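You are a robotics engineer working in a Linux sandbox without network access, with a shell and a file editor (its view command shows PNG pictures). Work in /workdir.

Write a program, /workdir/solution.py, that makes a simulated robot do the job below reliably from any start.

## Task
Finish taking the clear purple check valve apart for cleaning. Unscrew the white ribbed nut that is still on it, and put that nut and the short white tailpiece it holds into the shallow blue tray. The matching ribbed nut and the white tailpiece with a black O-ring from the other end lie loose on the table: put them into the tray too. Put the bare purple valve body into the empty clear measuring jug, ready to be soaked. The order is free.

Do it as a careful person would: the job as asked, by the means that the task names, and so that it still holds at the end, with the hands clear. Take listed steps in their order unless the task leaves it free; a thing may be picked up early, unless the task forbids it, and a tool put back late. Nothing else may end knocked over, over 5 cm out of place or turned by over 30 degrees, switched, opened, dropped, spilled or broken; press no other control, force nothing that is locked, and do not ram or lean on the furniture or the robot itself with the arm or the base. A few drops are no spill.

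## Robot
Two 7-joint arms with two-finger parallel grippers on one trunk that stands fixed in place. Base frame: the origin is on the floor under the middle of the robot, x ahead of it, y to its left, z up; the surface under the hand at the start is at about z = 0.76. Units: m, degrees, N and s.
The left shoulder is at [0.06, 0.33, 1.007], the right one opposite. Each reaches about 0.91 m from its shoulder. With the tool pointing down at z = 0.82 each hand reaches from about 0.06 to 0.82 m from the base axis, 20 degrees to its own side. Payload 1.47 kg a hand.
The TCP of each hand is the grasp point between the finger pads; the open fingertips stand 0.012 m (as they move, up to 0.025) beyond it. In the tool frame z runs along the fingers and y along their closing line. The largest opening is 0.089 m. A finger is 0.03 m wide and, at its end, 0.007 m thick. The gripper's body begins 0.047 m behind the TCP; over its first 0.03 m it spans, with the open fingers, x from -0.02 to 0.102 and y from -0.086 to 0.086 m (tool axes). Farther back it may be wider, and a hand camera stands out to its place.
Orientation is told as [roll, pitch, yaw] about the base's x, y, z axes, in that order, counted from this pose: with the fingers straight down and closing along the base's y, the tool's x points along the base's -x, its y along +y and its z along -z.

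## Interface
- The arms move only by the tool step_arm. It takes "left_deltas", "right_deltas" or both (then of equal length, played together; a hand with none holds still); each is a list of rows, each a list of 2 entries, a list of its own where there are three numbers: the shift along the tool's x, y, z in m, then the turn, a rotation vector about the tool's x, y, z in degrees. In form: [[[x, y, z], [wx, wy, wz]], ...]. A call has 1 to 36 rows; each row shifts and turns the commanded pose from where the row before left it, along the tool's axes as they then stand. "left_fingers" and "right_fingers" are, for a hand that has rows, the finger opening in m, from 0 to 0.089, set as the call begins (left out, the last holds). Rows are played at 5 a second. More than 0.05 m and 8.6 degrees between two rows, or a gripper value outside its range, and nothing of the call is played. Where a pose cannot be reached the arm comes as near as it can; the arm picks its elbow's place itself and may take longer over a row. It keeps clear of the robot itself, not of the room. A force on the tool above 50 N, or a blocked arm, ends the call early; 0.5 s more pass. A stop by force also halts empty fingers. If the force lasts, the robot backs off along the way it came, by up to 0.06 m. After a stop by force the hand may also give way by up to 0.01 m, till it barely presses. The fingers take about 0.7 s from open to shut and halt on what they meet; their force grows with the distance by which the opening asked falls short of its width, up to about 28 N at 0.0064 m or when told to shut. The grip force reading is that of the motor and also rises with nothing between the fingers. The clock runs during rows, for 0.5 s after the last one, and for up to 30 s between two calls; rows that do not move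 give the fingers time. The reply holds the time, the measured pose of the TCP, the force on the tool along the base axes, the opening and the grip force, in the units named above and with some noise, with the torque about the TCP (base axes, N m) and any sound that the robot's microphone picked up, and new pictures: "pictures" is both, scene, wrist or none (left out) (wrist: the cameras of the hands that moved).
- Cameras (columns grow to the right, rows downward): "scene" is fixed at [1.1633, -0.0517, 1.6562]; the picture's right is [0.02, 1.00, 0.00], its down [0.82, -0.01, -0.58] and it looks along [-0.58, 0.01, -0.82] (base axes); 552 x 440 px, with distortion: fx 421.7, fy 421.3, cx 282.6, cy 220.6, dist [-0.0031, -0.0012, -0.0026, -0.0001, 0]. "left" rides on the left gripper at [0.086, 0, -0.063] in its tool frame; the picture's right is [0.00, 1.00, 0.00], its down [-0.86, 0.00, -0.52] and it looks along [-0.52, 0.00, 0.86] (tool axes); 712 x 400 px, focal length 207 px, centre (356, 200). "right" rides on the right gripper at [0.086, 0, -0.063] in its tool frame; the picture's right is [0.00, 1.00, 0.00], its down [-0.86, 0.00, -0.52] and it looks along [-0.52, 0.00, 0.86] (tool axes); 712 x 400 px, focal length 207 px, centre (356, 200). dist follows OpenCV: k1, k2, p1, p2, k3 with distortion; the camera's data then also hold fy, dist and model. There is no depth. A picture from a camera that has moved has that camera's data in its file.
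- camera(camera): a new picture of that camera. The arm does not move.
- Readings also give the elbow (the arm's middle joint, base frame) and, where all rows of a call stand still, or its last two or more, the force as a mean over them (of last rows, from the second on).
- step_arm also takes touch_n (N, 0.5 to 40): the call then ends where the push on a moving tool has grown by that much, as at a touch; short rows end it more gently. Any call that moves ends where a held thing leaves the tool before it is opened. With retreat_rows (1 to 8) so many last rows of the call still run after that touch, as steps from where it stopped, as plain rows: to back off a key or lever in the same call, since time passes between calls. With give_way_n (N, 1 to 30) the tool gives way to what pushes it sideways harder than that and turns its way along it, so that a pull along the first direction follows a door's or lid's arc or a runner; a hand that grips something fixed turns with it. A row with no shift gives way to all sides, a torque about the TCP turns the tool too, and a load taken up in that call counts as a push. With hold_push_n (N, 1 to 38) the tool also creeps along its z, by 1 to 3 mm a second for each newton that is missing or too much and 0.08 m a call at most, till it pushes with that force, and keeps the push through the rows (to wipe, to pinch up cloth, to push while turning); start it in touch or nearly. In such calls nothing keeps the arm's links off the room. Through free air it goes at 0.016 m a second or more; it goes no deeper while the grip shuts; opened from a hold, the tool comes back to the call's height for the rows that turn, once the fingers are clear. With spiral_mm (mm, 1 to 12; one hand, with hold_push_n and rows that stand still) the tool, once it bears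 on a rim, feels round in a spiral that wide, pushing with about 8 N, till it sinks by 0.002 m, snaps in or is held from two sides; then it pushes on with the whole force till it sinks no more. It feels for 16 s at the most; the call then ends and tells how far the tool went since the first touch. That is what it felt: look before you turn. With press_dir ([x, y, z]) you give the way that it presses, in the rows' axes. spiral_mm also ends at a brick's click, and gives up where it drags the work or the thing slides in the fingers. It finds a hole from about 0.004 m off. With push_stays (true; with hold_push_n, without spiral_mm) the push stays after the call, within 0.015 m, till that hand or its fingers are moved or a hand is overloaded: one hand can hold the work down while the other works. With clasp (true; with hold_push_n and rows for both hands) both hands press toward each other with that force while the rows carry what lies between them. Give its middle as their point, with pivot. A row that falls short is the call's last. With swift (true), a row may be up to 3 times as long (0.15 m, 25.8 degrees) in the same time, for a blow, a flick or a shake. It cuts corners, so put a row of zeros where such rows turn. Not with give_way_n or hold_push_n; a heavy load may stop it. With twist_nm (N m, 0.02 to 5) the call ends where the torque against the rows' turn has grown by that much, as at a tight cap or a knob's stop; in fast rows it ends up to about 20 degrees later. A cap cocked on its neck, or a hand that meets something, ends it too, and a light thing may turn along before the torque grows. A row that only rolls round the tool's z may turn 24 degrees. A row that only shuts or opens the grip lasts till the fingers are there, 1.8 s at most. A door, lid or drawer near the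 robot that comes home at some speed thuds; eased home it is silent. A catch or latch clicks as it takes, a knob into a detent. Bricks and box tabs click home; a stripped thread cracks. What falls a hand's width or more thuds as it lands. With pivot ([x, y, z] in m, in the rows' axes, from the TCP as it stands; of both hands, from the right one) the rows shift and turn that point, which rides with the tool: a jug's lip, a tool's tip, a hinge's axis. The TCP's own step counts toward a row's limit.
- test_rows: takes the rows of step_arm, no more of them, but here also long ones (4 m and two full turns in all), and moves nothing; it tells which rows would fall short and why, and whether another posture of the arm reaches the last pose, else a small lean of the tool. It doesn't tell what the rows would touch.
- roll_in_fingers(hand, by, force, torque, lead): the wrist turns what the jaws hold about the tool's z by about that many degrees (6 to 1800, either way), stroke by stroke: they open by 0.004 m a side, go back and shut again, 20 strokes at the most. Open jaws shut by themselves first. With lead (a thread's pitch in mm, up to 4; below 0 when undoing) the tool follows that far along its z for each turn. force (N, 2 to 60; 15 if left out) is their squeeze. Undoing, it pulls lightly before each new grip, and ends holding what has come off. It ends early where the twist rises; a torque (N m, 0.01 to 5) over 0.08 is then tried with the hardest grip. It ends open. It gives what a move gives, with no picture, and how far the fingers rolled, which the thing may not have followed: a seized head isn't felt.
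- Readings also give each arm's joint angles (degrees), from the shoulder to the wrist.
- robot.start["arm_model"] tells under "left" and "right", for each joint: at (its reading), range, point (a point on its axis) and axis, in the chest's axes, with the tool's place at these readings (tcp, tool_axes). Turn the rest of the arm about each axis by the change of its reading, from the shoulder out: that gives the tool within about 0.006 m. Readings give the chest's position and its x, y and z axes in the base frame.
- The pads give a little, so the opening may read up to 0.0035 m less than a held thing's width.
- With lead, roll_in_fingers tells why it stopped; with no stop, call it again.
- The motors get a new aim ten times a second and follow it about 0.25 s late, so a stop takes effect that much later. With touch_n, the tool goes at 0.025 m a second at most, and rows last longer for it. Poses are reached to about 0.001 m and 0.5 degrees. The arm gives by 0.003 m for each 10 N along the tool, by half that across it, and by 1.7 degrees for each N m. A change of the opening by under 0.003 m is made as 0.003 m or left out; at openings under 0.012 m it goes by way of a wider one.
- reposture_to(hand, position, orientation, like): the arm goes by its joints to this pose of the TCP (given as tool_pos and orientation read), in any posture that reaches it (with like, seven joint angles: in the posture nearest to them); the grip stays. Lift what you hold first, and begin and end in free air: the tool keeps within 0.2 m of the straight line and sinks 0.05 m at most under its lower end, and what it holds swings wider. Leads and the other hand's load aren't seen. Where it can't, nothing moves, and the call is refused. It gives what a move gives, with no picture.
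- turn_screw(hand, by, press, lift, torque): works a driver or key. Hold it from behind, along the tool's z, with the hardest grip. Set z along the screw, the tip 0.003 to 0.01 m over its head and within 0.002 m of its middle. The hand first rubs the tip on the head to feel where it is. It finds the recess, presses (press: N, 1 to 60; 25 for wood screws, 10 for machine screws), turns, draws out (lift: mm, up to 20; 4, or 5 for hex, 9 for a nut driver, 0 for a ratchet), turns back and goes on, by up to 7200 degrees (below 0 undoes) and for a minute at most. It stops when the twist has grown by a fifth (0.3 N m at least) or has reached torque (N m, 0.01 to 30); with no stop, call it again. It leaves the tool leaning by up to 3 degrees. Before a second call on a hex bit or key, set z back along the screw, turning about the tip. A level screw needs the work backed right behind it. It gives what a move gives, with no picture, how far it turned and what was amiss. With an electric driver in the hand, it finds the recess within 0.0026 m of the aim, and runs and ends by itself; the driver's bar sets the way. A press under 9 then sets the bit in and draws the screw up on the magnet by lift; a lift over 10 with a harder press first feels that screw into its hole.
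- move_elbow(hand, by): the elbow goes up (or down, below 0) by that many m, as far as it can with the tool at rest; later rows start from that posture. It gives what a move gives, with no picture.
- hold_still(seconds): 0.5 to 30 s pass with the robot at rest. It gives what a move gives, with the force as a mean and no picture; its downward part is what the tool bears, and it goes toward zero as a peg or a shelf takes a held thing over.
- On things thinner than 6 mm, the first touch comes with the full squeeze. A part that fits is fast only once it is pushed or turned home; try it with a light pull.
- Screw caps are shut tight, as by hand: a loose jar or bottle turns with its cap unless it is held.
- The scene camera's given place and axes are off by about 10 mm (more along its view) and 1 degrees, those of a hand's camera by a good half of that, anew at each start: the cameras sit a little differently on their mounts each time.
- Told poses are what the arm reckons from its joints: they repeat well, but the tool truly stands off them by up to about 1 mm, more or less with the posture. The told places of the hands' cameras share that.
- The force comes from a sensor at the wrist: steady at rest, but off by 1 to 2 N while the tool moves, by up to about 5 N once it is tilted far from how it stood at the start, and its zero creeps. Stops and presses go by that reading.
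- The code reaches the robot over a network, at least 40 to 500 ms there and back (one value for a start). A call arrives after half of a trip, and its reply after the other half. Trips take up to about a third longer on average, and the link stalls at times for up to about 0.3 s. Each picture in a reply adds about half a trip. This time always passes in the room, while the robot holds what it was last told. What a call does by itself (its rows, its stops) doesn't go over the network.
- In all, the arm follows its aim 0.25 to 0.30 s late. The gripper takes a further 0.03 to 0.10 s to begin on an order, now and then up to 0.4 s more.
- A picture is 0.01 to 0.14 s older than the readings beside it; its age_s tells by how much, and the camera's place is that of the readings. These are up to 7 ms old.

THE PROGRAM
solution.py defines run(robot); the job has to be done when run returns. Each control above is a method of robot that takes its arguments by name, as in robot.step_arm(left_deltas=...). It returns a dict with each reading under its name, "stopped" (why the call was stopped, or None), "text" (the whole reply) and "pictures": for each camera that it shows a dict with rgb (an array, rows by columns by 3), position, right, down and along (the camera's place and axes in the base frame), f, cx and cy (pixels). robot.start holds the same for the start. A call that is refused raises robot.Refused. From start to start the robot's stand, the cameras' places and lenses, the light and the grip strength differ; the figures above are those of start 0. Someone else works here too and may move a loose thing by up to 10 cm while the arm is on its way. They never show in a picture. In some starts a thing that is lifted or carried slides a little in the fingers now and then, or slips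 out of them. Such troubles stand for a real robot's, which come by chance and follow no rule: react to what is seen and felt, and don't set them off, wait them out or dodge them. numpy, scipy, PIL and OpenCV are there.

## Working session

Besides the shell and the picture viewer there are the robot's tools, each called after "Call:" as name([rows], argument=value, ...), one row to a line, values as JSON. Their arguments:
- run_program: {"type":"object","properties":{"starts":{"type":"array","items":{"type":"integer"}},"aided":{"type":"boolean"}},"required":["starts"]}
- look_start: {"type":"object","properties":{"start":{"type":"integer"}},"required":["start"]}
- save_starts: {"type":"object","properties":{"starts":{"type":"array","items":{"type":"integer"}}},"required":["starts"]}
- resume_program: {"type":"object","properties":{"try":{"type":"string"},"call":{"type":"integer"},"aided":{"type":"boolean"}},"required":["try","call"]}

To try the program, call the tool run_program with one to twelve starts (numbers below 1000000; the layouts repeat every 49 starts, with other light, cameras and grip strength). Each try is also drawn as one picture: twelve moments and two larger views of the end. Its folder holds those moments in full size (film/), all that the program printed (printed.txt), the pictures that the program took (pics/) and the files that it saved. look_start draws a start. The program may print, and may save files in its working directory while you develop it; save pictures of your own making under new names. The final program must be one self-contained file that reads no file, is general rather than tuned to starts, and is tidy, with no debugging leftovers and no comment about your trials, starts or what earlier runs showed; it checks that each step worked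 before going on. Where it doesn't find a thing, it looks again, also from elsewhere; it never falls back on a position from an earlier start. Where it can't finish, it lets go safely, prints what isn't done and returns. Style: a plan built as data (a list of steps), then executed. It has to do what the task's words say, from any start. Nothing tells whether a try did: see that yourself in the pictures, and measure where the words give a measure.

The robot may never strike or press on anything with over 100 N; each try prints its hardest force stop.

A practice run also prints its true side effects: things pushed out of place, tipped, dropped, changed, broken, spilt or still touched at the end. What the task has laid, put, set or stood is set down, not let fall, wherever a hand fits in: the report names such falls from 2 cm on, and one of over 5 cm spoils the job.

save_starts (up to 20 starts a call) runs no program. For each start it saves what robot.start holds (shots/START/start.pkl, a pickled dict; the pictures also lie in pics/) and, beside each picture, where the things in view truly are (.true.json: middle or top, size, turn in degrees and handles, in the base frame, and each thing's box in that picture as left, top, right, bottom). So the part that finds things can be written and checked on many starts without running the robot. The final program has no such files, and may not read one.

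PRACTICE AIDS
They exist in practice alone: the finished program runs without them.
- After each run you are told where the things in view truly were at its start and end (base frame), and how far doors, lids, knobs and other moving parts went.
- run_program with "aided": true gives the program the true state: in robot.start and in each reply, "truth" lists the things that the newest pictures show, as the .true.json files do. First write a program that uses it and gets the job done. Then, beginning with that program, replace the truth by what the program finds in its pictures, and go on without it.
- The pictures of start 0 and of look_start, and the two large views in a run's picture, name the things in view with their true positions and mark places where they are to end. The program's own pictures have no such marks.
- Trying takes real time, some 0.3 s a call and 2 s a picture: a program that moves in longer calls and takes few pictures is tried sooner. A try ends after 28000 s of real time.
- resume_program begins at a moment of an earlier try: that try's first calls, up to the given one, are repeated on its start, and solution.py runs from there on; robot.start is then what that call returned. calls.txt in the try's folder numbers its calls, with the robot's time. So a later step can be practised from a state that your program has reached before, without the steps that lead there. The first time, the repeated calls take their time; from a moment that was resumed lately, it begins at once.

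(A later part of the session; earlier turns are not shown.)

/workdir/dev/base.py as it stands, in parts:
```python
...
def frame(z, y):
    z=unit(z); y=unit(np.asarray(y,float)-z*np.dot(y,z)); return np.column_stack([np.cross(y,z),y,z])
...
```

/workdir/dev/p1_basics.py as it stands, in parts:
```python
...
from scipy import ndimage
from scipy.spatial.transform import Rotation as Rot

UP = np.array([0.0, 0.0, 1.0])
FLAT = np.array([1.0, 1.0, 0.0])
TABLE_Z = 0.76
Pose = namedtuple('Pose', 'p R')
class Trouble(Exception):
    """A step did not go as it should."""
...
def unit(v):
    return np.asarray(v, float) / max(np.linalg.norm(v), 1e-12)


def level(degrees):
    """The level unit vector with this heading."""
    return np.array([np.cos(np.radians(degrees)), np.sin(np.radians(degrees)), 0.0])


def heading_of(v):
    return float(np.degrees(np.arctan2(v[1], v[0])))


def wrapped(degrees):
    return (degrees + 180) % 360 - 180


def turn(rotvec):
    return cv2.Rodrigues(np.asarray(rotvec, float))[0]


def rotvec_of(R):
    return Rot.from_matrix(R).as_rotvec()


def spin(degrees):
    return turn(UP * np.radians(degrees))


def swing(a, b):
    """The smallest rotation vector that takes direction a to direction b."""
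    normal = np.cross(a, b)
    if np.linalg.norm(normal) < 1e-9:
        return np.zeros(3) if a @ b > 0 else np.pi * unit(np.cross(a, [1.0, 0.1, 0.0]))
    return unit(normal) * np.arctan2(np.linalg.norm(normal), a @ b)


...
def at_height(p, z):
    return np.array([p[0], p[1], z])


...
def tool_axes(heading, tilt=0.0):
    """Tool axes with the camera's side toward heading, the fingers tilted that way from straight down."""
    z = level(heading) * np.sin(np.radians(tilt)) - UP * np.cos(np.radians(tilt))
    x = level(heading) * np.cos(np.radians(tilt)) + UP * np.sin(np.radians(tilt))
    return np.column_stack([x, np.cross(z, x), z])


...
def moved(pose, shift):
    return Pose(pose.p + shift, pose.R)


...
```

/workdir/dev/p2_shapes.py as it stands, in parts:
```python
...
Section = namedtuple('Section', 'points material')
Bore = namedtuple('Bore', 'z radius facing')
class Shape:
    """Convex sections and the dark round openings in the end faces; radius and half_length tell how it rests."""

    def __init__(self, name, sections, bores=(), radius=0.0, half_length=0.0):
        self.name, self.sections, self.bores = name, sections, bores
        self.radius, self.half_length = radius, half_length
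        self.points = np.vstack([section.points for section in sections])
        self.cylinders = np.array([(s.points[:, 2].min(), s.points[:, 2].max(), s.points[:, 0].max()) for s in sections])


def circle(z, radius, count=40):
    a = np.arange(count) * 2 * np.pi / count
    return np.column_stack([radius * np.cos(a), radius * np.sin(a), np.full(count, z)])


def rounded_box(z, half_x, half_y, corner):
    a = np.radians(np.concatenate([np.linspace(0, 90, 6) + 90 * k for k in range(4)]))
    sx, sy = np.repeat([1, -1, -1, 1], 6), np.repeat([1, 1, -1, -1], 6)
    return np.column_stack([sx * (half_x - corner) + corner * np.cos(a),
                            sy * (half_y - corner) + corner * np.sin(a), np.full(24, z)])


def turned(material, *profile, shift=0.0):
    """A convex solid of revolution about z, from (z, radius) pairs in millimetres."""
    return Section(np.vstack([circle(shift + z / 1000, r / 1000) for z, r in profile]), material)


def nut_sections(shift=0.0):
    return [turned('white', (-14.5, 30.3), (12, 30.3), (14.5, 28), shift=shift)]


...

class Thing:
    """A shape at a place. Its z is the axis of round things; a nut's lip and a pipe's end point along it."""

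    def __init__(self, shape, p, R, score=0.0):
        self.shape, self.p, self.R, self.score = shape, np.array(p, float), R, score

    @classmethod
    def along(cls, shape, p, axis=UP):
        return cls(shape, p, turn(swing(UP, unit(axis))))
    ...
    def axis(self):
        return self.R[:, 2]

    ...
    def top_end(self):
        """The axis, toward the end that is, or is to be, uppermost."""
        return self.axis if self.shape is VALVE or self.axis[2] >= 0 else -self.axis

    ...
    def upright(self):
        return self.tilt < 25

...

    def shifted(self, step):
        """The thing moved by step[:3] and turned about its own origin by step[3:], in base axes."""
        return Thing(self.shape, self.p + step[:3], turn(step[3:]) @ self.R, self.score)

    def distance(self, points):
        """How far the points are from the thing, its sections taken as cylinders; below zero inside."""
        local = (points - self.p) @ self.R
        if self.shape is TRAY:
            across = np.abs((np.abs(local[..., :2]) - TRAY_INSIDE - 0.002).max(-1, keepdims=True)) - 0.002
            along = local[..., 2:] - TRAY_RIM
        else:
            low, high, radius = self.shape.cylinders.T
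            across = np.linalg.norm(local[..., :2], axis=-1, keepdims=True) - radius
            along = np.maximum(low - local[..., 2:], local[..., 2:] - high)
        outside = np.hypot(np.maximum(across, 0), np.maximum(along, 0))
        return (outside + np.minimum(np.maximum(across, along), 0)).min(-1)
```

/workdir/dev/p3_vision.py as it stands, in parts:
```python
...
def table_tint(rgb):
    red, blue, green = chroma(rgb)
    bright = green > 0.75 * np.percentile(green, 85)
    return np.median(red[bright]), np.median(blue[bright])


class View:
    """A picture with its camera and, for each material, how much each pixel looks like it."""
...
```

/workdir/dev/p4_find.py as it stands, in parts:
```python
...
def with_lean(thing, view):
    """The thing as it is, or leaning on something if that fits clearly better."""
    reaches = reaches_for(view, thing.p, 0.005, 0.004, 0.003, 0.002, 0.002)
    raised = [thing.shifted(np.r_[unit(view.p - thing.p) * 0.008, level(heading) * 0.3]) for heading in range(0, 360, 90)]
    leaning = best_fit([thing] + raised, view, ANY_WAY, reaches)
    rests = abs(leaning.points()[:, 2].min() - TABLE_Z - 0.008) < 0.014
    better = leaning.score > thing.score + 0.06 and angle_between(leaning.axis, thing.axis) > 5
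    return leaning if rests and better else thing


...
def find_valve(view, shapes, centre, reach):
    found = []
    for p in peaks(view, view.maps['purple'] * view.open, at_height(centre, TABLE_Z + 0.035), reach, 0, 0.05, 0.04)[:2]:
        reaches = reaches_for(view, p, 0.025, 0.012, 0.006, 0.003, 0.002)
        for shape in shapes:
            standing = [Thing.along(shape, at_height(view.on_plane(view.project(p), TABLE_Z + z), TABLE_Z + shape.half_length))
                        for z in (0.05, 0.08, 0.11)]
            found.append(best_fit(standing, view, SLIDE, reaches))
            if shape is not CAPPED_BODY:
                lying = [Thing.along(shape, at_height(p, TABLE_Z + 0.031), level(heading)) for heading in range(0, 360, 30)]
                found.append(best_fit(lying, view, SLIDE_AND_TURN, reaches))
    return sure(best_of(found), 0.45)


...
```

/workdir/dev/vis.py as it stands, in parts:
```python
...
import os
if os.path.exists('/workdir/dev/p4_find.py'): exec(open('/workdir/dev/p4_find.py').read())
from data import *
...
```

```bash
cd /workdir/dev && python3 - <<'E'
import re
s=open('p2_shapes.py').read()
s=s.replace('''    """Convex sections and the dark round openings in the end faces; radius and half_length tell how it rests."""

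    def __init__(self, name, sections, bores=(), radius=0.0, half_length=0.0):
        self.name, self.sections, self.bores = name, sections, bores
        self.radius, self.half_length = radius, half_length
''','''    """Convex sections and the dark round openings in the end faces.

    radius and half_length tell how it rests; seats tells which rings it bears, and where along its axis.
    """

    def __init__(self, name, sections, bores=(), radius=0.0, half_length=0.0, seats=()):
        self.name, self.sections, self.bores = name, sections, bores
        self.radius, self.half_length, self.seats = radius, half_length, dict(seats)
''')
a=s.index('def nut_sections'); b=s.index('class Thing')
s=s[:a]+'''def valve_with(name, seats):
    """The valve's body bearing these rings."""
    rings = [Section(section.points + UP * z, section.material) for ring, z in seats.items() for section in ring.sections]
    pipe_end = Bore(seats[TAILPIECE] + TAILPIECE.half_length, TAILPIECE.bores[0].radius, 1)
    return Shape(name, BODY.sections + rings, [pipe_end], BODY.radius, BODY.half_length, seats)


THREAD_PITCH, THREAD_WIDTH = 0.003, 0.0515
TRAY_FLOOR, TRAY_RIM, TRAY_INSIDE = 0.004, 0.020, np.array([0.0815, 0.0565])
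JUG_FLOOR, JUG_RIM, JUG_RADII = 0.003, 0.145, (0.046, 0.057)

NUT = Shape('nut', [turned('white', (-14.5, 30.3), (12, 30.3), (14.5, 28))],
            [Bore(0.0145, 0.0218, 1), Bore(-0.0145, 0.0245, -1)], 0.0305, 0.0145)
TAILPIECE = Shape('tailpiece', [turned('white', (-16, 24.4), (-10, 24.4)), turned('white', (-10, 20.8), (16, 20.8))],
                  [Bore(0.016, 0.0167, 1), Bore(-0.016, 0.0138, -1), Bore(-0.016, 0.0222, -1)], 0.0245, 0.016)
BODY = Shape('valve body', [turned('purple', (-35, 28.5), (-33, 30), (33, 30), (35, 28.5)),
                            turned('purple', (-45, 21), (45, 21)),
                            turned('purple', (45, 25.7), (61, 25.7), (63.5, 24.5)),
                            turned('purple', (-45, 25.7), (-61, 25.7), (-63.5, 24.5))], [], 0.0305, 0.0635)
VALVE = valve_with('valve', {TAILPIECE: 0.080, NUT: 0.061})
LOOSENED_VALVE = valve_with('valve with its nut loose', {TAILPIECE: 0.080, NUT: 0.073})
CAPPED_BODY = valve_with('valve body with its tailpiece', {TAILPIECE: 0.080})
TRAY = Shape('tray', [Section(np.vstack([rounded_box(0.0, 0.0825, 0.0578, 0.009),
                                         rounded_box(TRAY_RIM, 0.085, 0.060, 0.012)]), 'blue')])
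JUG = Shape('jug', [turned('clear', (0, 47), (145, 58))])
JUG_WITH_SPOUT = Shape('jug', [turned('clear', (0, 80), (145, 80))])
SIGN = Shape('sign', [turned('red', (0, 45), (95, 45))])


'''+s[b:]
s=s.replace('''def turned(material, *profile, shift=0.0):''','def turned(material, *profile):').replace('circle(shift + z / 1000','circle(z / 1000')
s=s.replace('return self.axis if self.shape is VALVE or self.axis[2] >= 0 else -self.axis','return self.axis if self.shape.seats or self.axis[2] >= 0 else -self.axis')
s=s.replace('return self.tilt < 25','return self.tilt < 45')
s=s.replace('''    def shifted(self, step):''','''    def bottom(self):
        return self.points()[:, 2].min()

    def seated(self, shape):
        """The ring of this shape that the thing bears."""
        return Thing(shape, self.p + self.axis * self.shape.seats[shape], self.R)

    def move_to(self, other):
        self.p, self.R, self.score = other.p, other.R, other.score

    def shifted(self, step):''')
s=s.replace('''        """How far the points are from the thing, its sections taken as cylinders; below zero inside."""''','''        """How far the points are from a vessel's wall, or from the cylinders round a solid's sections."""''')
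s=s.replace('''            along = local[..., 2:] - TRAY_RIM
        else:''','''            along = local[..., 2:] - TRAY_RIM
        elif self.shape is JUG:
            radius = np.interp(local[..., 2:], (0, JUG_RIM), JUG_RADII)
            across = np.abs(np.linalg.norm(local[..., :2], axis=-1, keepdims=True) - radius) - 0.001
            along = local[..., 2:] - JUG_RIM
        else:''')
s=s.replace('''        return (outside + np.minimum(np.maximum(across, along), 0)).min(-1)
''','''        return (outside + np.minimum(np.maximum(across, along), 0)).min(-1)


def carried(thing, start, end):
    """The thing after it has gone along with something that moved from one pose to another."""
    rotation = end.R @ start.R.T
    return Thing(thing.shape, end.p + rotation @ (thing.p - start.p), rotation @ thing.R, thing.score)
''')
open('p2_shapes.py','w').write(s)
s=open('p4_find.py').read()
s=s.replace('leaning.points()[:, 2].min()','leaning.bottom()').replace('if shape is not CAPPED_BODY:','if shape in (VALVE, BODY):')
open('p4_find.py','w').write(s)
E
cat > p5_arms.py <<'E'


# ---------------------------------------------------------------- arms

FULL_OPENING = 0.089
CAMERA_PLACE, CAMERA_AXIS = np.array([0.086, 0.0, -0.063]), unit([-0.52, 0.0, 0.86])
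PASSING_GAP, WORKING_GAP, TOUCH = 0.012, 0.0005, 5.0

Way = namedtuple('Way', 'cost stops opening')  # the hand travels to the first stop; the others follow in straight lines
Posture = namedtuple('Posture', 'pose joints')


class Kinematics:
    """Forward and inverse kinematics of one arm, from the model that the robot tells; angles in radians."""

    def __init__(self, start, hand):
        model, axes, origin = start['arm_model'][hand], np.array(start['chest axes']).T, start['chest position']
        self.at = np.radians(model['at'])
        self.low, self.high = (np.radians(model['range']) + np.radians([3, -3])).T
        self.points = np.array(model['point']) @ axes.T + origin
        self.axes = np.array([unit(axes @ axis) for axis in model['axis']])
        self.tool = Pose(axes @ model['tcp'] + origin, Rot.from_matrix(axes @ np.array(model['tool_axes']).T).as_matrix())

    def chain(self, joints):
        """The tool's pose, and a point on each joint's axis with that axis."""
        turns = Rot.from_rotvec(self.axes * (joints - self.at)[:, None]).as_matrix()
        R, shift = np.eye(3), np.zeros(3)
        points, axes = np.zeros((7, 3)), np.zeros((7, 3))
        for i in range(7):
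            points[i], axes[i] = R @ self.points[i] + shift, R @ self.axes[i]
            R = R @ turns[i]
            shift = points[i] - R @ self.points[i]
        return Pose(R @ self.tool.p + shift, R @ self.tool.R), points, axes

    def solve(self, pose, joints):
        """Joint angles near the given ones that reach the pose, or None."""
        for _ in range(25):
            tool, points, axes = self.chain(joints)
            error = np.r_[pose.p - tool.p, 0.2 * rotvec_of(pose.R @ tool.R.T)]
            if np.linalg.norm(error) < 0.0005:
                return joints
            J = np.vstack([np.cross(axes, tool.p - points).T, 0.2 * axes.T])
            for _ in range(2):
                step = J.T @ np.linalg.solve(J @ J.T + 1e-4 * np.eye(6), error)
                J[:, ((joints <= self.low) & (step < 0)) | ((joints >= self.high) & (step > 0))] = 0
            joints = np.clip(joints + step * min(1, 0.4 / max(np.abs(step).max(), 1e-9)), self.low, self.high)
        return None

    def balls(self, joints):
        """Balls (x, y, z, radius) that fill the forearm and the wrist."""
        _, points, axes = self.chain(joints)
        centres = [points[4] + axes[4] * back for back in (0.07, 0.14, 0.21, 0.28)]
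        centres += [points[5] + axes[5] * aside for aside in (-0.03, 0.03)]
        return np.column_stack([centres, np.full(6, 0.048)])


def fingertip(opening):
    """How far the fingers reach beyond the TCP."""
    return float(np.interp(opening, [0, 0.04, 0.061, 0.075, 0.089], [0.025, 0.0235, 0.020, 0.0168, 0.012]))


def hand_balls(pose, opening):
    """Balls (x, y, z, radius) that fill the fingers, the gripper's body and the camera."""
    finger = ((0.0035, 0.0035, 0.0035), (0.011, 0.0035, 0.0035), (0.019, 0.0035, 0.0035), (0.028, 0.005, 0.005),
              (0.038, 0.008, 0.008), (0.05, 0.013, 0.012), (0.064, 0.019, 0.015))  # behind the tip, outside the pad, radius
    balls = [(across * (0.015 - radius), side * (opening / 2 + outside), fingertip(opening) - behind, radius)
             for behind, outside, radius in finger for side in (1, -1) for across in (1, 0, -1)]
    balls += [(0, 0, z, 0.04) for z in (-0.087, -0.125, -0.165, -0.205, -0.25)]
    balls += [(x, side * y, z, 0.025) for x, y, z in ((0.08, 0.02, -0.072), (0, 0.05, -0.08)) for side in (1, -1)]
    balls = np.array(balls)
    return np.column_stack([balls[:, :3] @ pose.R.T + pose.p, balls[:, 3]])


def twist_between(start, goal):
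    """The roll about the tool's z, in degrees, that is left once that axis has swung to the goal's."""
    rest = (turn(swing(start.R[:, 2], goal.R[:, 2])) @ start.R).T @ goal.R
    return heading_of(rest[:, 0])


def poses_between(start, goal, twist, step=0.04):
    swung = swing(start.R[:, 2], goal.R[:, 2])
    count = int(max(np.linalg.norm(goal.p - start.p) / step, np.hypot(np.degrees(np.linalg.norm(swung)), twist) / 8)) + 1
    return [Pose(start.p + (goal.p - start.p) * share, turn(swung * share) @ start.R @ spin(twist * share))
            for share in np.arange(1, count + 1) / count]


def same_pose(a, b, shift, degrees):
    return np.linalg.norm(a.p - b.p) < shift and np.linalg.norm(rotvec_of(a.R.T @ b.R)) < np.radians(degrees)


class Arm:
    """One arm: its readings, its camera, what it holds, and moves that keep clear of what is on the bench."""

    def __init__(self, robot, hand, bench):
        self.robot, self.hand, self.bench = robot, hand, bench
        self.side = 1 if hand == 'left' else -1
        self.kinematics = Kinematics(robot.start, hand)
        self.shoulder = self.kinematics.points[0]
        self.parking = Pose(np.array([0.3, 0.4 * self.side, 1.1]), tool_axes(-60 * self.side))
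        self.tint, self.mount = table_tint(robot.start['pictures'][hand]['rgb']), np.zeros(6)
        self.calibrated, self.other, self.held, self.held_width = False, None, None, 0.0
        self.read(robot.start)

    def read(self, reply):
        R = Rot.from_euler('xyz', reply[f'{self.hand}_orientation'], degrees=True).as_matrix() @ np.diag([-1.0, 1.0, -1.0])
        pose = Pose(np.array(reply[f'{self.hand}_tool_pos']), R)
        if self.held:
            self.held.move_to(carried(self.held, self.pose, pose))
        self.pose, self.width = pose, reply[f'{self.hand}_gripper_width']
        self.joints = np.radians(reply[f'{self.hand}_joint angles'])

    def view(self):
        return View(self.robot.camera(camera=self.hand)['pictures'][self.hand], self.tint, self.mount)

    def azimuth(self, p):
        return heading_of(p - self.shoulder)

    # plain moves

    def play(self, rows, opening=None, touch=None):
        """Play the rows and tell whether a touch ended them; any other stop, and a lost load, is trouble."""
        options = {name: value for name, value in ((f'{self.hand}_fingers', opening), ('touch_n', touch)) if value is not None}
        for first in range(0, len(rows), 36):
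            reply = self.robot.step_arm(**{f'{self.hand}_deltas': rows[first:first + 36]}, **options)
            stopped = reply['stopped'] or ''
            self.read(reply)
            self.other.read(reply)
            for arm in (self, self.other):
                if arm.held and (abs(arm.width - arm.held_width) > 0.009 or arm is self and 'left the tool' in stopped):
                    lost, arm.held = arm.held, None
                    self.bench.forget(lost)
                    raise Trouble(f'the {lost.shape.name} slipped out of the fingers')
            if touch and 'was asked' in stopped:
                return True
            if stopped:
                raise Trouble(f'the {self.hand} arm was stopped: {stopped}')
        return False

    def follow(self, poses, opening=None, touch=None):
        rows = [[(a.R.T @ (b.p - a.p)).tolist(), np.degrees(rotvec_of(a.R.T @ b.R)).tolist()]
                for a, b in zip([self.pose] + poses, poses)]
        touched = self.play(rows, opening, touch)
        if not touched and not same_pose(self.pose, poses[-1], 0.008, 5):
            raise Trouble(f'the {self.hand} arm fell short of its aim')
        return touched

    def move(self, goal, step=0.02, touch=None):
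        """Go straight to the goal; tell whether a touch ended the move."""
        return self.follow(poses_between(self.pose, goal, twist_between(self.pose, goal), step), touch=touch)

    def roll(self, degrees, shift, per_row):
        """Roll about the tool's z while shifting by so much in the base frame."""
        count = int(np.ceil(abs(degrees) / per_row))
        self.follow([Pose(self.pose.p + shift * share, self.pose.R @ spin(degrees * share))
                     for share in np.arange(1, count + 1) / count])

    def set_fingers(self, opening):
        self.play([[[0, 0, 0], [0, 0, 0]]], min(opening, FULL_OPENING))

    def close_on(self, width):
        self.set_fingers(0.0)
        if abs(self.width - width) > 0.008:
            raise Trouble(f'the {self.hand} fingers closed to {self.width:.3f} m instead of {width:.3f} m')

    def hold(self, thing):
        self.held, self.held_width = thing, self.width

    def let_go(self, wider):
        """Open the fingers by so much and back away: up, or the way they came if they point level."""
        self.held = None
        if self.width > 0.01:
            self.set_fingers(self.width + wider)
        fingers = self.pose.R[:, 2]
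        self.move(moved(self.pose, (UP if fingers[2] < -0.25 else -fingers) * 0.055))

    # planned moves

    def balls(self):
        return np.vstack([hand_balls(self.pose, self.width), self.kinematics.balls(self.joints)])

    def room(self, posture, opening, ignoring=()):
        """The least distance of the arm and its load from the table, the other arm and the things not ignored."""
        balls = [hand_balls(posture.pose, opening)]
        if posture.joints is not None:
            balls.append(self.kinematics.balls(posture.joints))
        if self.held:
            points = carried(self.held, self.pose, posture.pose).points()[::2]
            balls.append(np.column_stack([points, np.zeros(len(points))]))
        centres, radii = np.vstack(balls)[:, :3], np.vstack(balls)[:, 3]
        others = self.other.balls()
        gaps = [centres[:, 2] - TABLE_Z, (cdist(centres, others[:, :3]) - others[:, 3]).min(1)]
        gaps += [thing.distance(centres) for thing in self.bench.obstacles()
                 if thing is not self.held and thing not in ignoring and thing.shape not in ignoring]
        return float((np.min(gaps, axis=0) - radii).min())

    def trace(self, start, goal):
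        """The postures along a straight move, rolling the way round that suits the wrist; None if out of reach."""
        twist = twist_between(start.pose, goal)
        wrist = np.degrees(start.joints[6]) + wrapped(self.azimuth(goal.p) - self.azimuth(start.pose.p))
        for twist in sorted((twist, twist - 360, twist + 360), key=lambda degrees: abs(wrist + degrees)):
            postures = [start]
            if abs(wrist + twist) < 240:
                for pose in poses_between(start.pose, goal, twist):
                    postures.append(Posture(pose, self.kinematics.solve(pose, postures[-1].joints)))
                    if postures[-1].joints is None:
                        break
                else:
                    return postures[1:]
        return None

    def reaches(self, goal):
        return self.trace(Posture(self.pose, self.joints), goal) is not None

    def clear_legs(self, start, goals, opening, gap, ignoring=()):
        """Straight moves through the goals, if all are within reach and keep the gap; else None."""
        legs = []
        for goal in goals:
            if goal is goals[-1] or not same_pose(start.pose, goal, 0.003, 2):
                leg = self.trace(start, goal)
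                if leg is None or any(self.room(posture, opening, ignoring) < gap for posture in leg):
                    return None
                legs.append(leg)
                start = leg[-1]
        return legs

    def routes(self, goal):
        """Lists of waypoints that end at the goal, the lower routes first."""
        start = self.pose
        yield [goal]
        yield [moved(start, (goal.p - start.p) * FLAT * 0.45), goal]
        for rise in (0.0, 0.03, 0.07, 0.13, 0.2):
            z = max(start.p[2], goal.p[2]) + rise
            yield [Pose(at_height(start.p, z), start.R), Pose(at_height(goal.p, z), goal.R), goal]

    def take(self, ways, what, ignoring=()):
        """Travel to the first stop of the best way that is clear and within reach, and return that way."""
        start = Posture(self.pose, self.joints)
        gap = min(PASSING_GAP, self.room(start, self.width) - 0.003)
        rated = [(way, self.room(Posture(way.stops[-1], None), way.opening, ignoring)) for way in ways]
        rated = [(way.cost + 200 * max(0.0, 0.006 - room), way) for way, room in rated if room > WORKING_GAP]
        for _, way in sorted(rated, key=lambda pair: pair[0])[:150]:
            first = way.stops[0]
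            if self.room(Posture(first, None), way.opening) < PASSING_GAP or not self.reaches(first):
                continue
            legs = next(filter(None, (self.clear_legs(start, route, way.opening, gap) for route in self.routes(first))), None)
            if legs and self.clear_legs(legs[-1][-1], way.stops[1:], way.opening, WORKING_GAP, ignoring) is not None:
                for leg in legs:
                    self.follow([posture.pose for posture in leg], None if self.held else way.opening)
                return way
        raise Trouble(f'the {self.hand} arm has no clear way to {what}')

    def park(self):
        if not same_pose(self.pose, self.parking, 0.02, 10):
            self.take([Way(0, [self.parking], FULL_OPENING)], 'its parking place')
E
sed -i 's/^from scipy.spatial.transform import Rotation as Rot/from scipy.spatial.distance import cdist\nfrom scipy.spatial.transform import Rotation as Rot/' p1_basics.py; grep -n "azim\|look" e5.py | head
```

```text
2:def look(b,h,target,dist,heading,tilt,tag):
15:    for hd,tilt,d in[(-135,15,0.26),(-45,35,0.26),(60,15,0.26)]: look(b,'left',t,d,hd,tilt,'calib')
17:    look(b,'left',b.c(V),0.33,-25,35,'overview')
18:    look(b,'left',j,0.33,-20,55,'jug')
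19:    look(b,'left',j,0.26,-20,50,'jug')
20:    look(b,'left',b.c(V),0.22,-114,0,'valve')
22:    for hd,tilt,d in[(120,15,0.24),(30,35,0.24),(-70,15,0.24)]: look(b,'right',t,d,hd,tilt,'calib')
23:    look(b,'right',t+[-0.05,0.1,0],0.36,30,31,'overview')
30:        look(b,'right',t+[-0.05,0.1,0],0.36,30,31,'overview')
31:        look(b,'right',b.c(n),0.2,30,31,'dropped')
```

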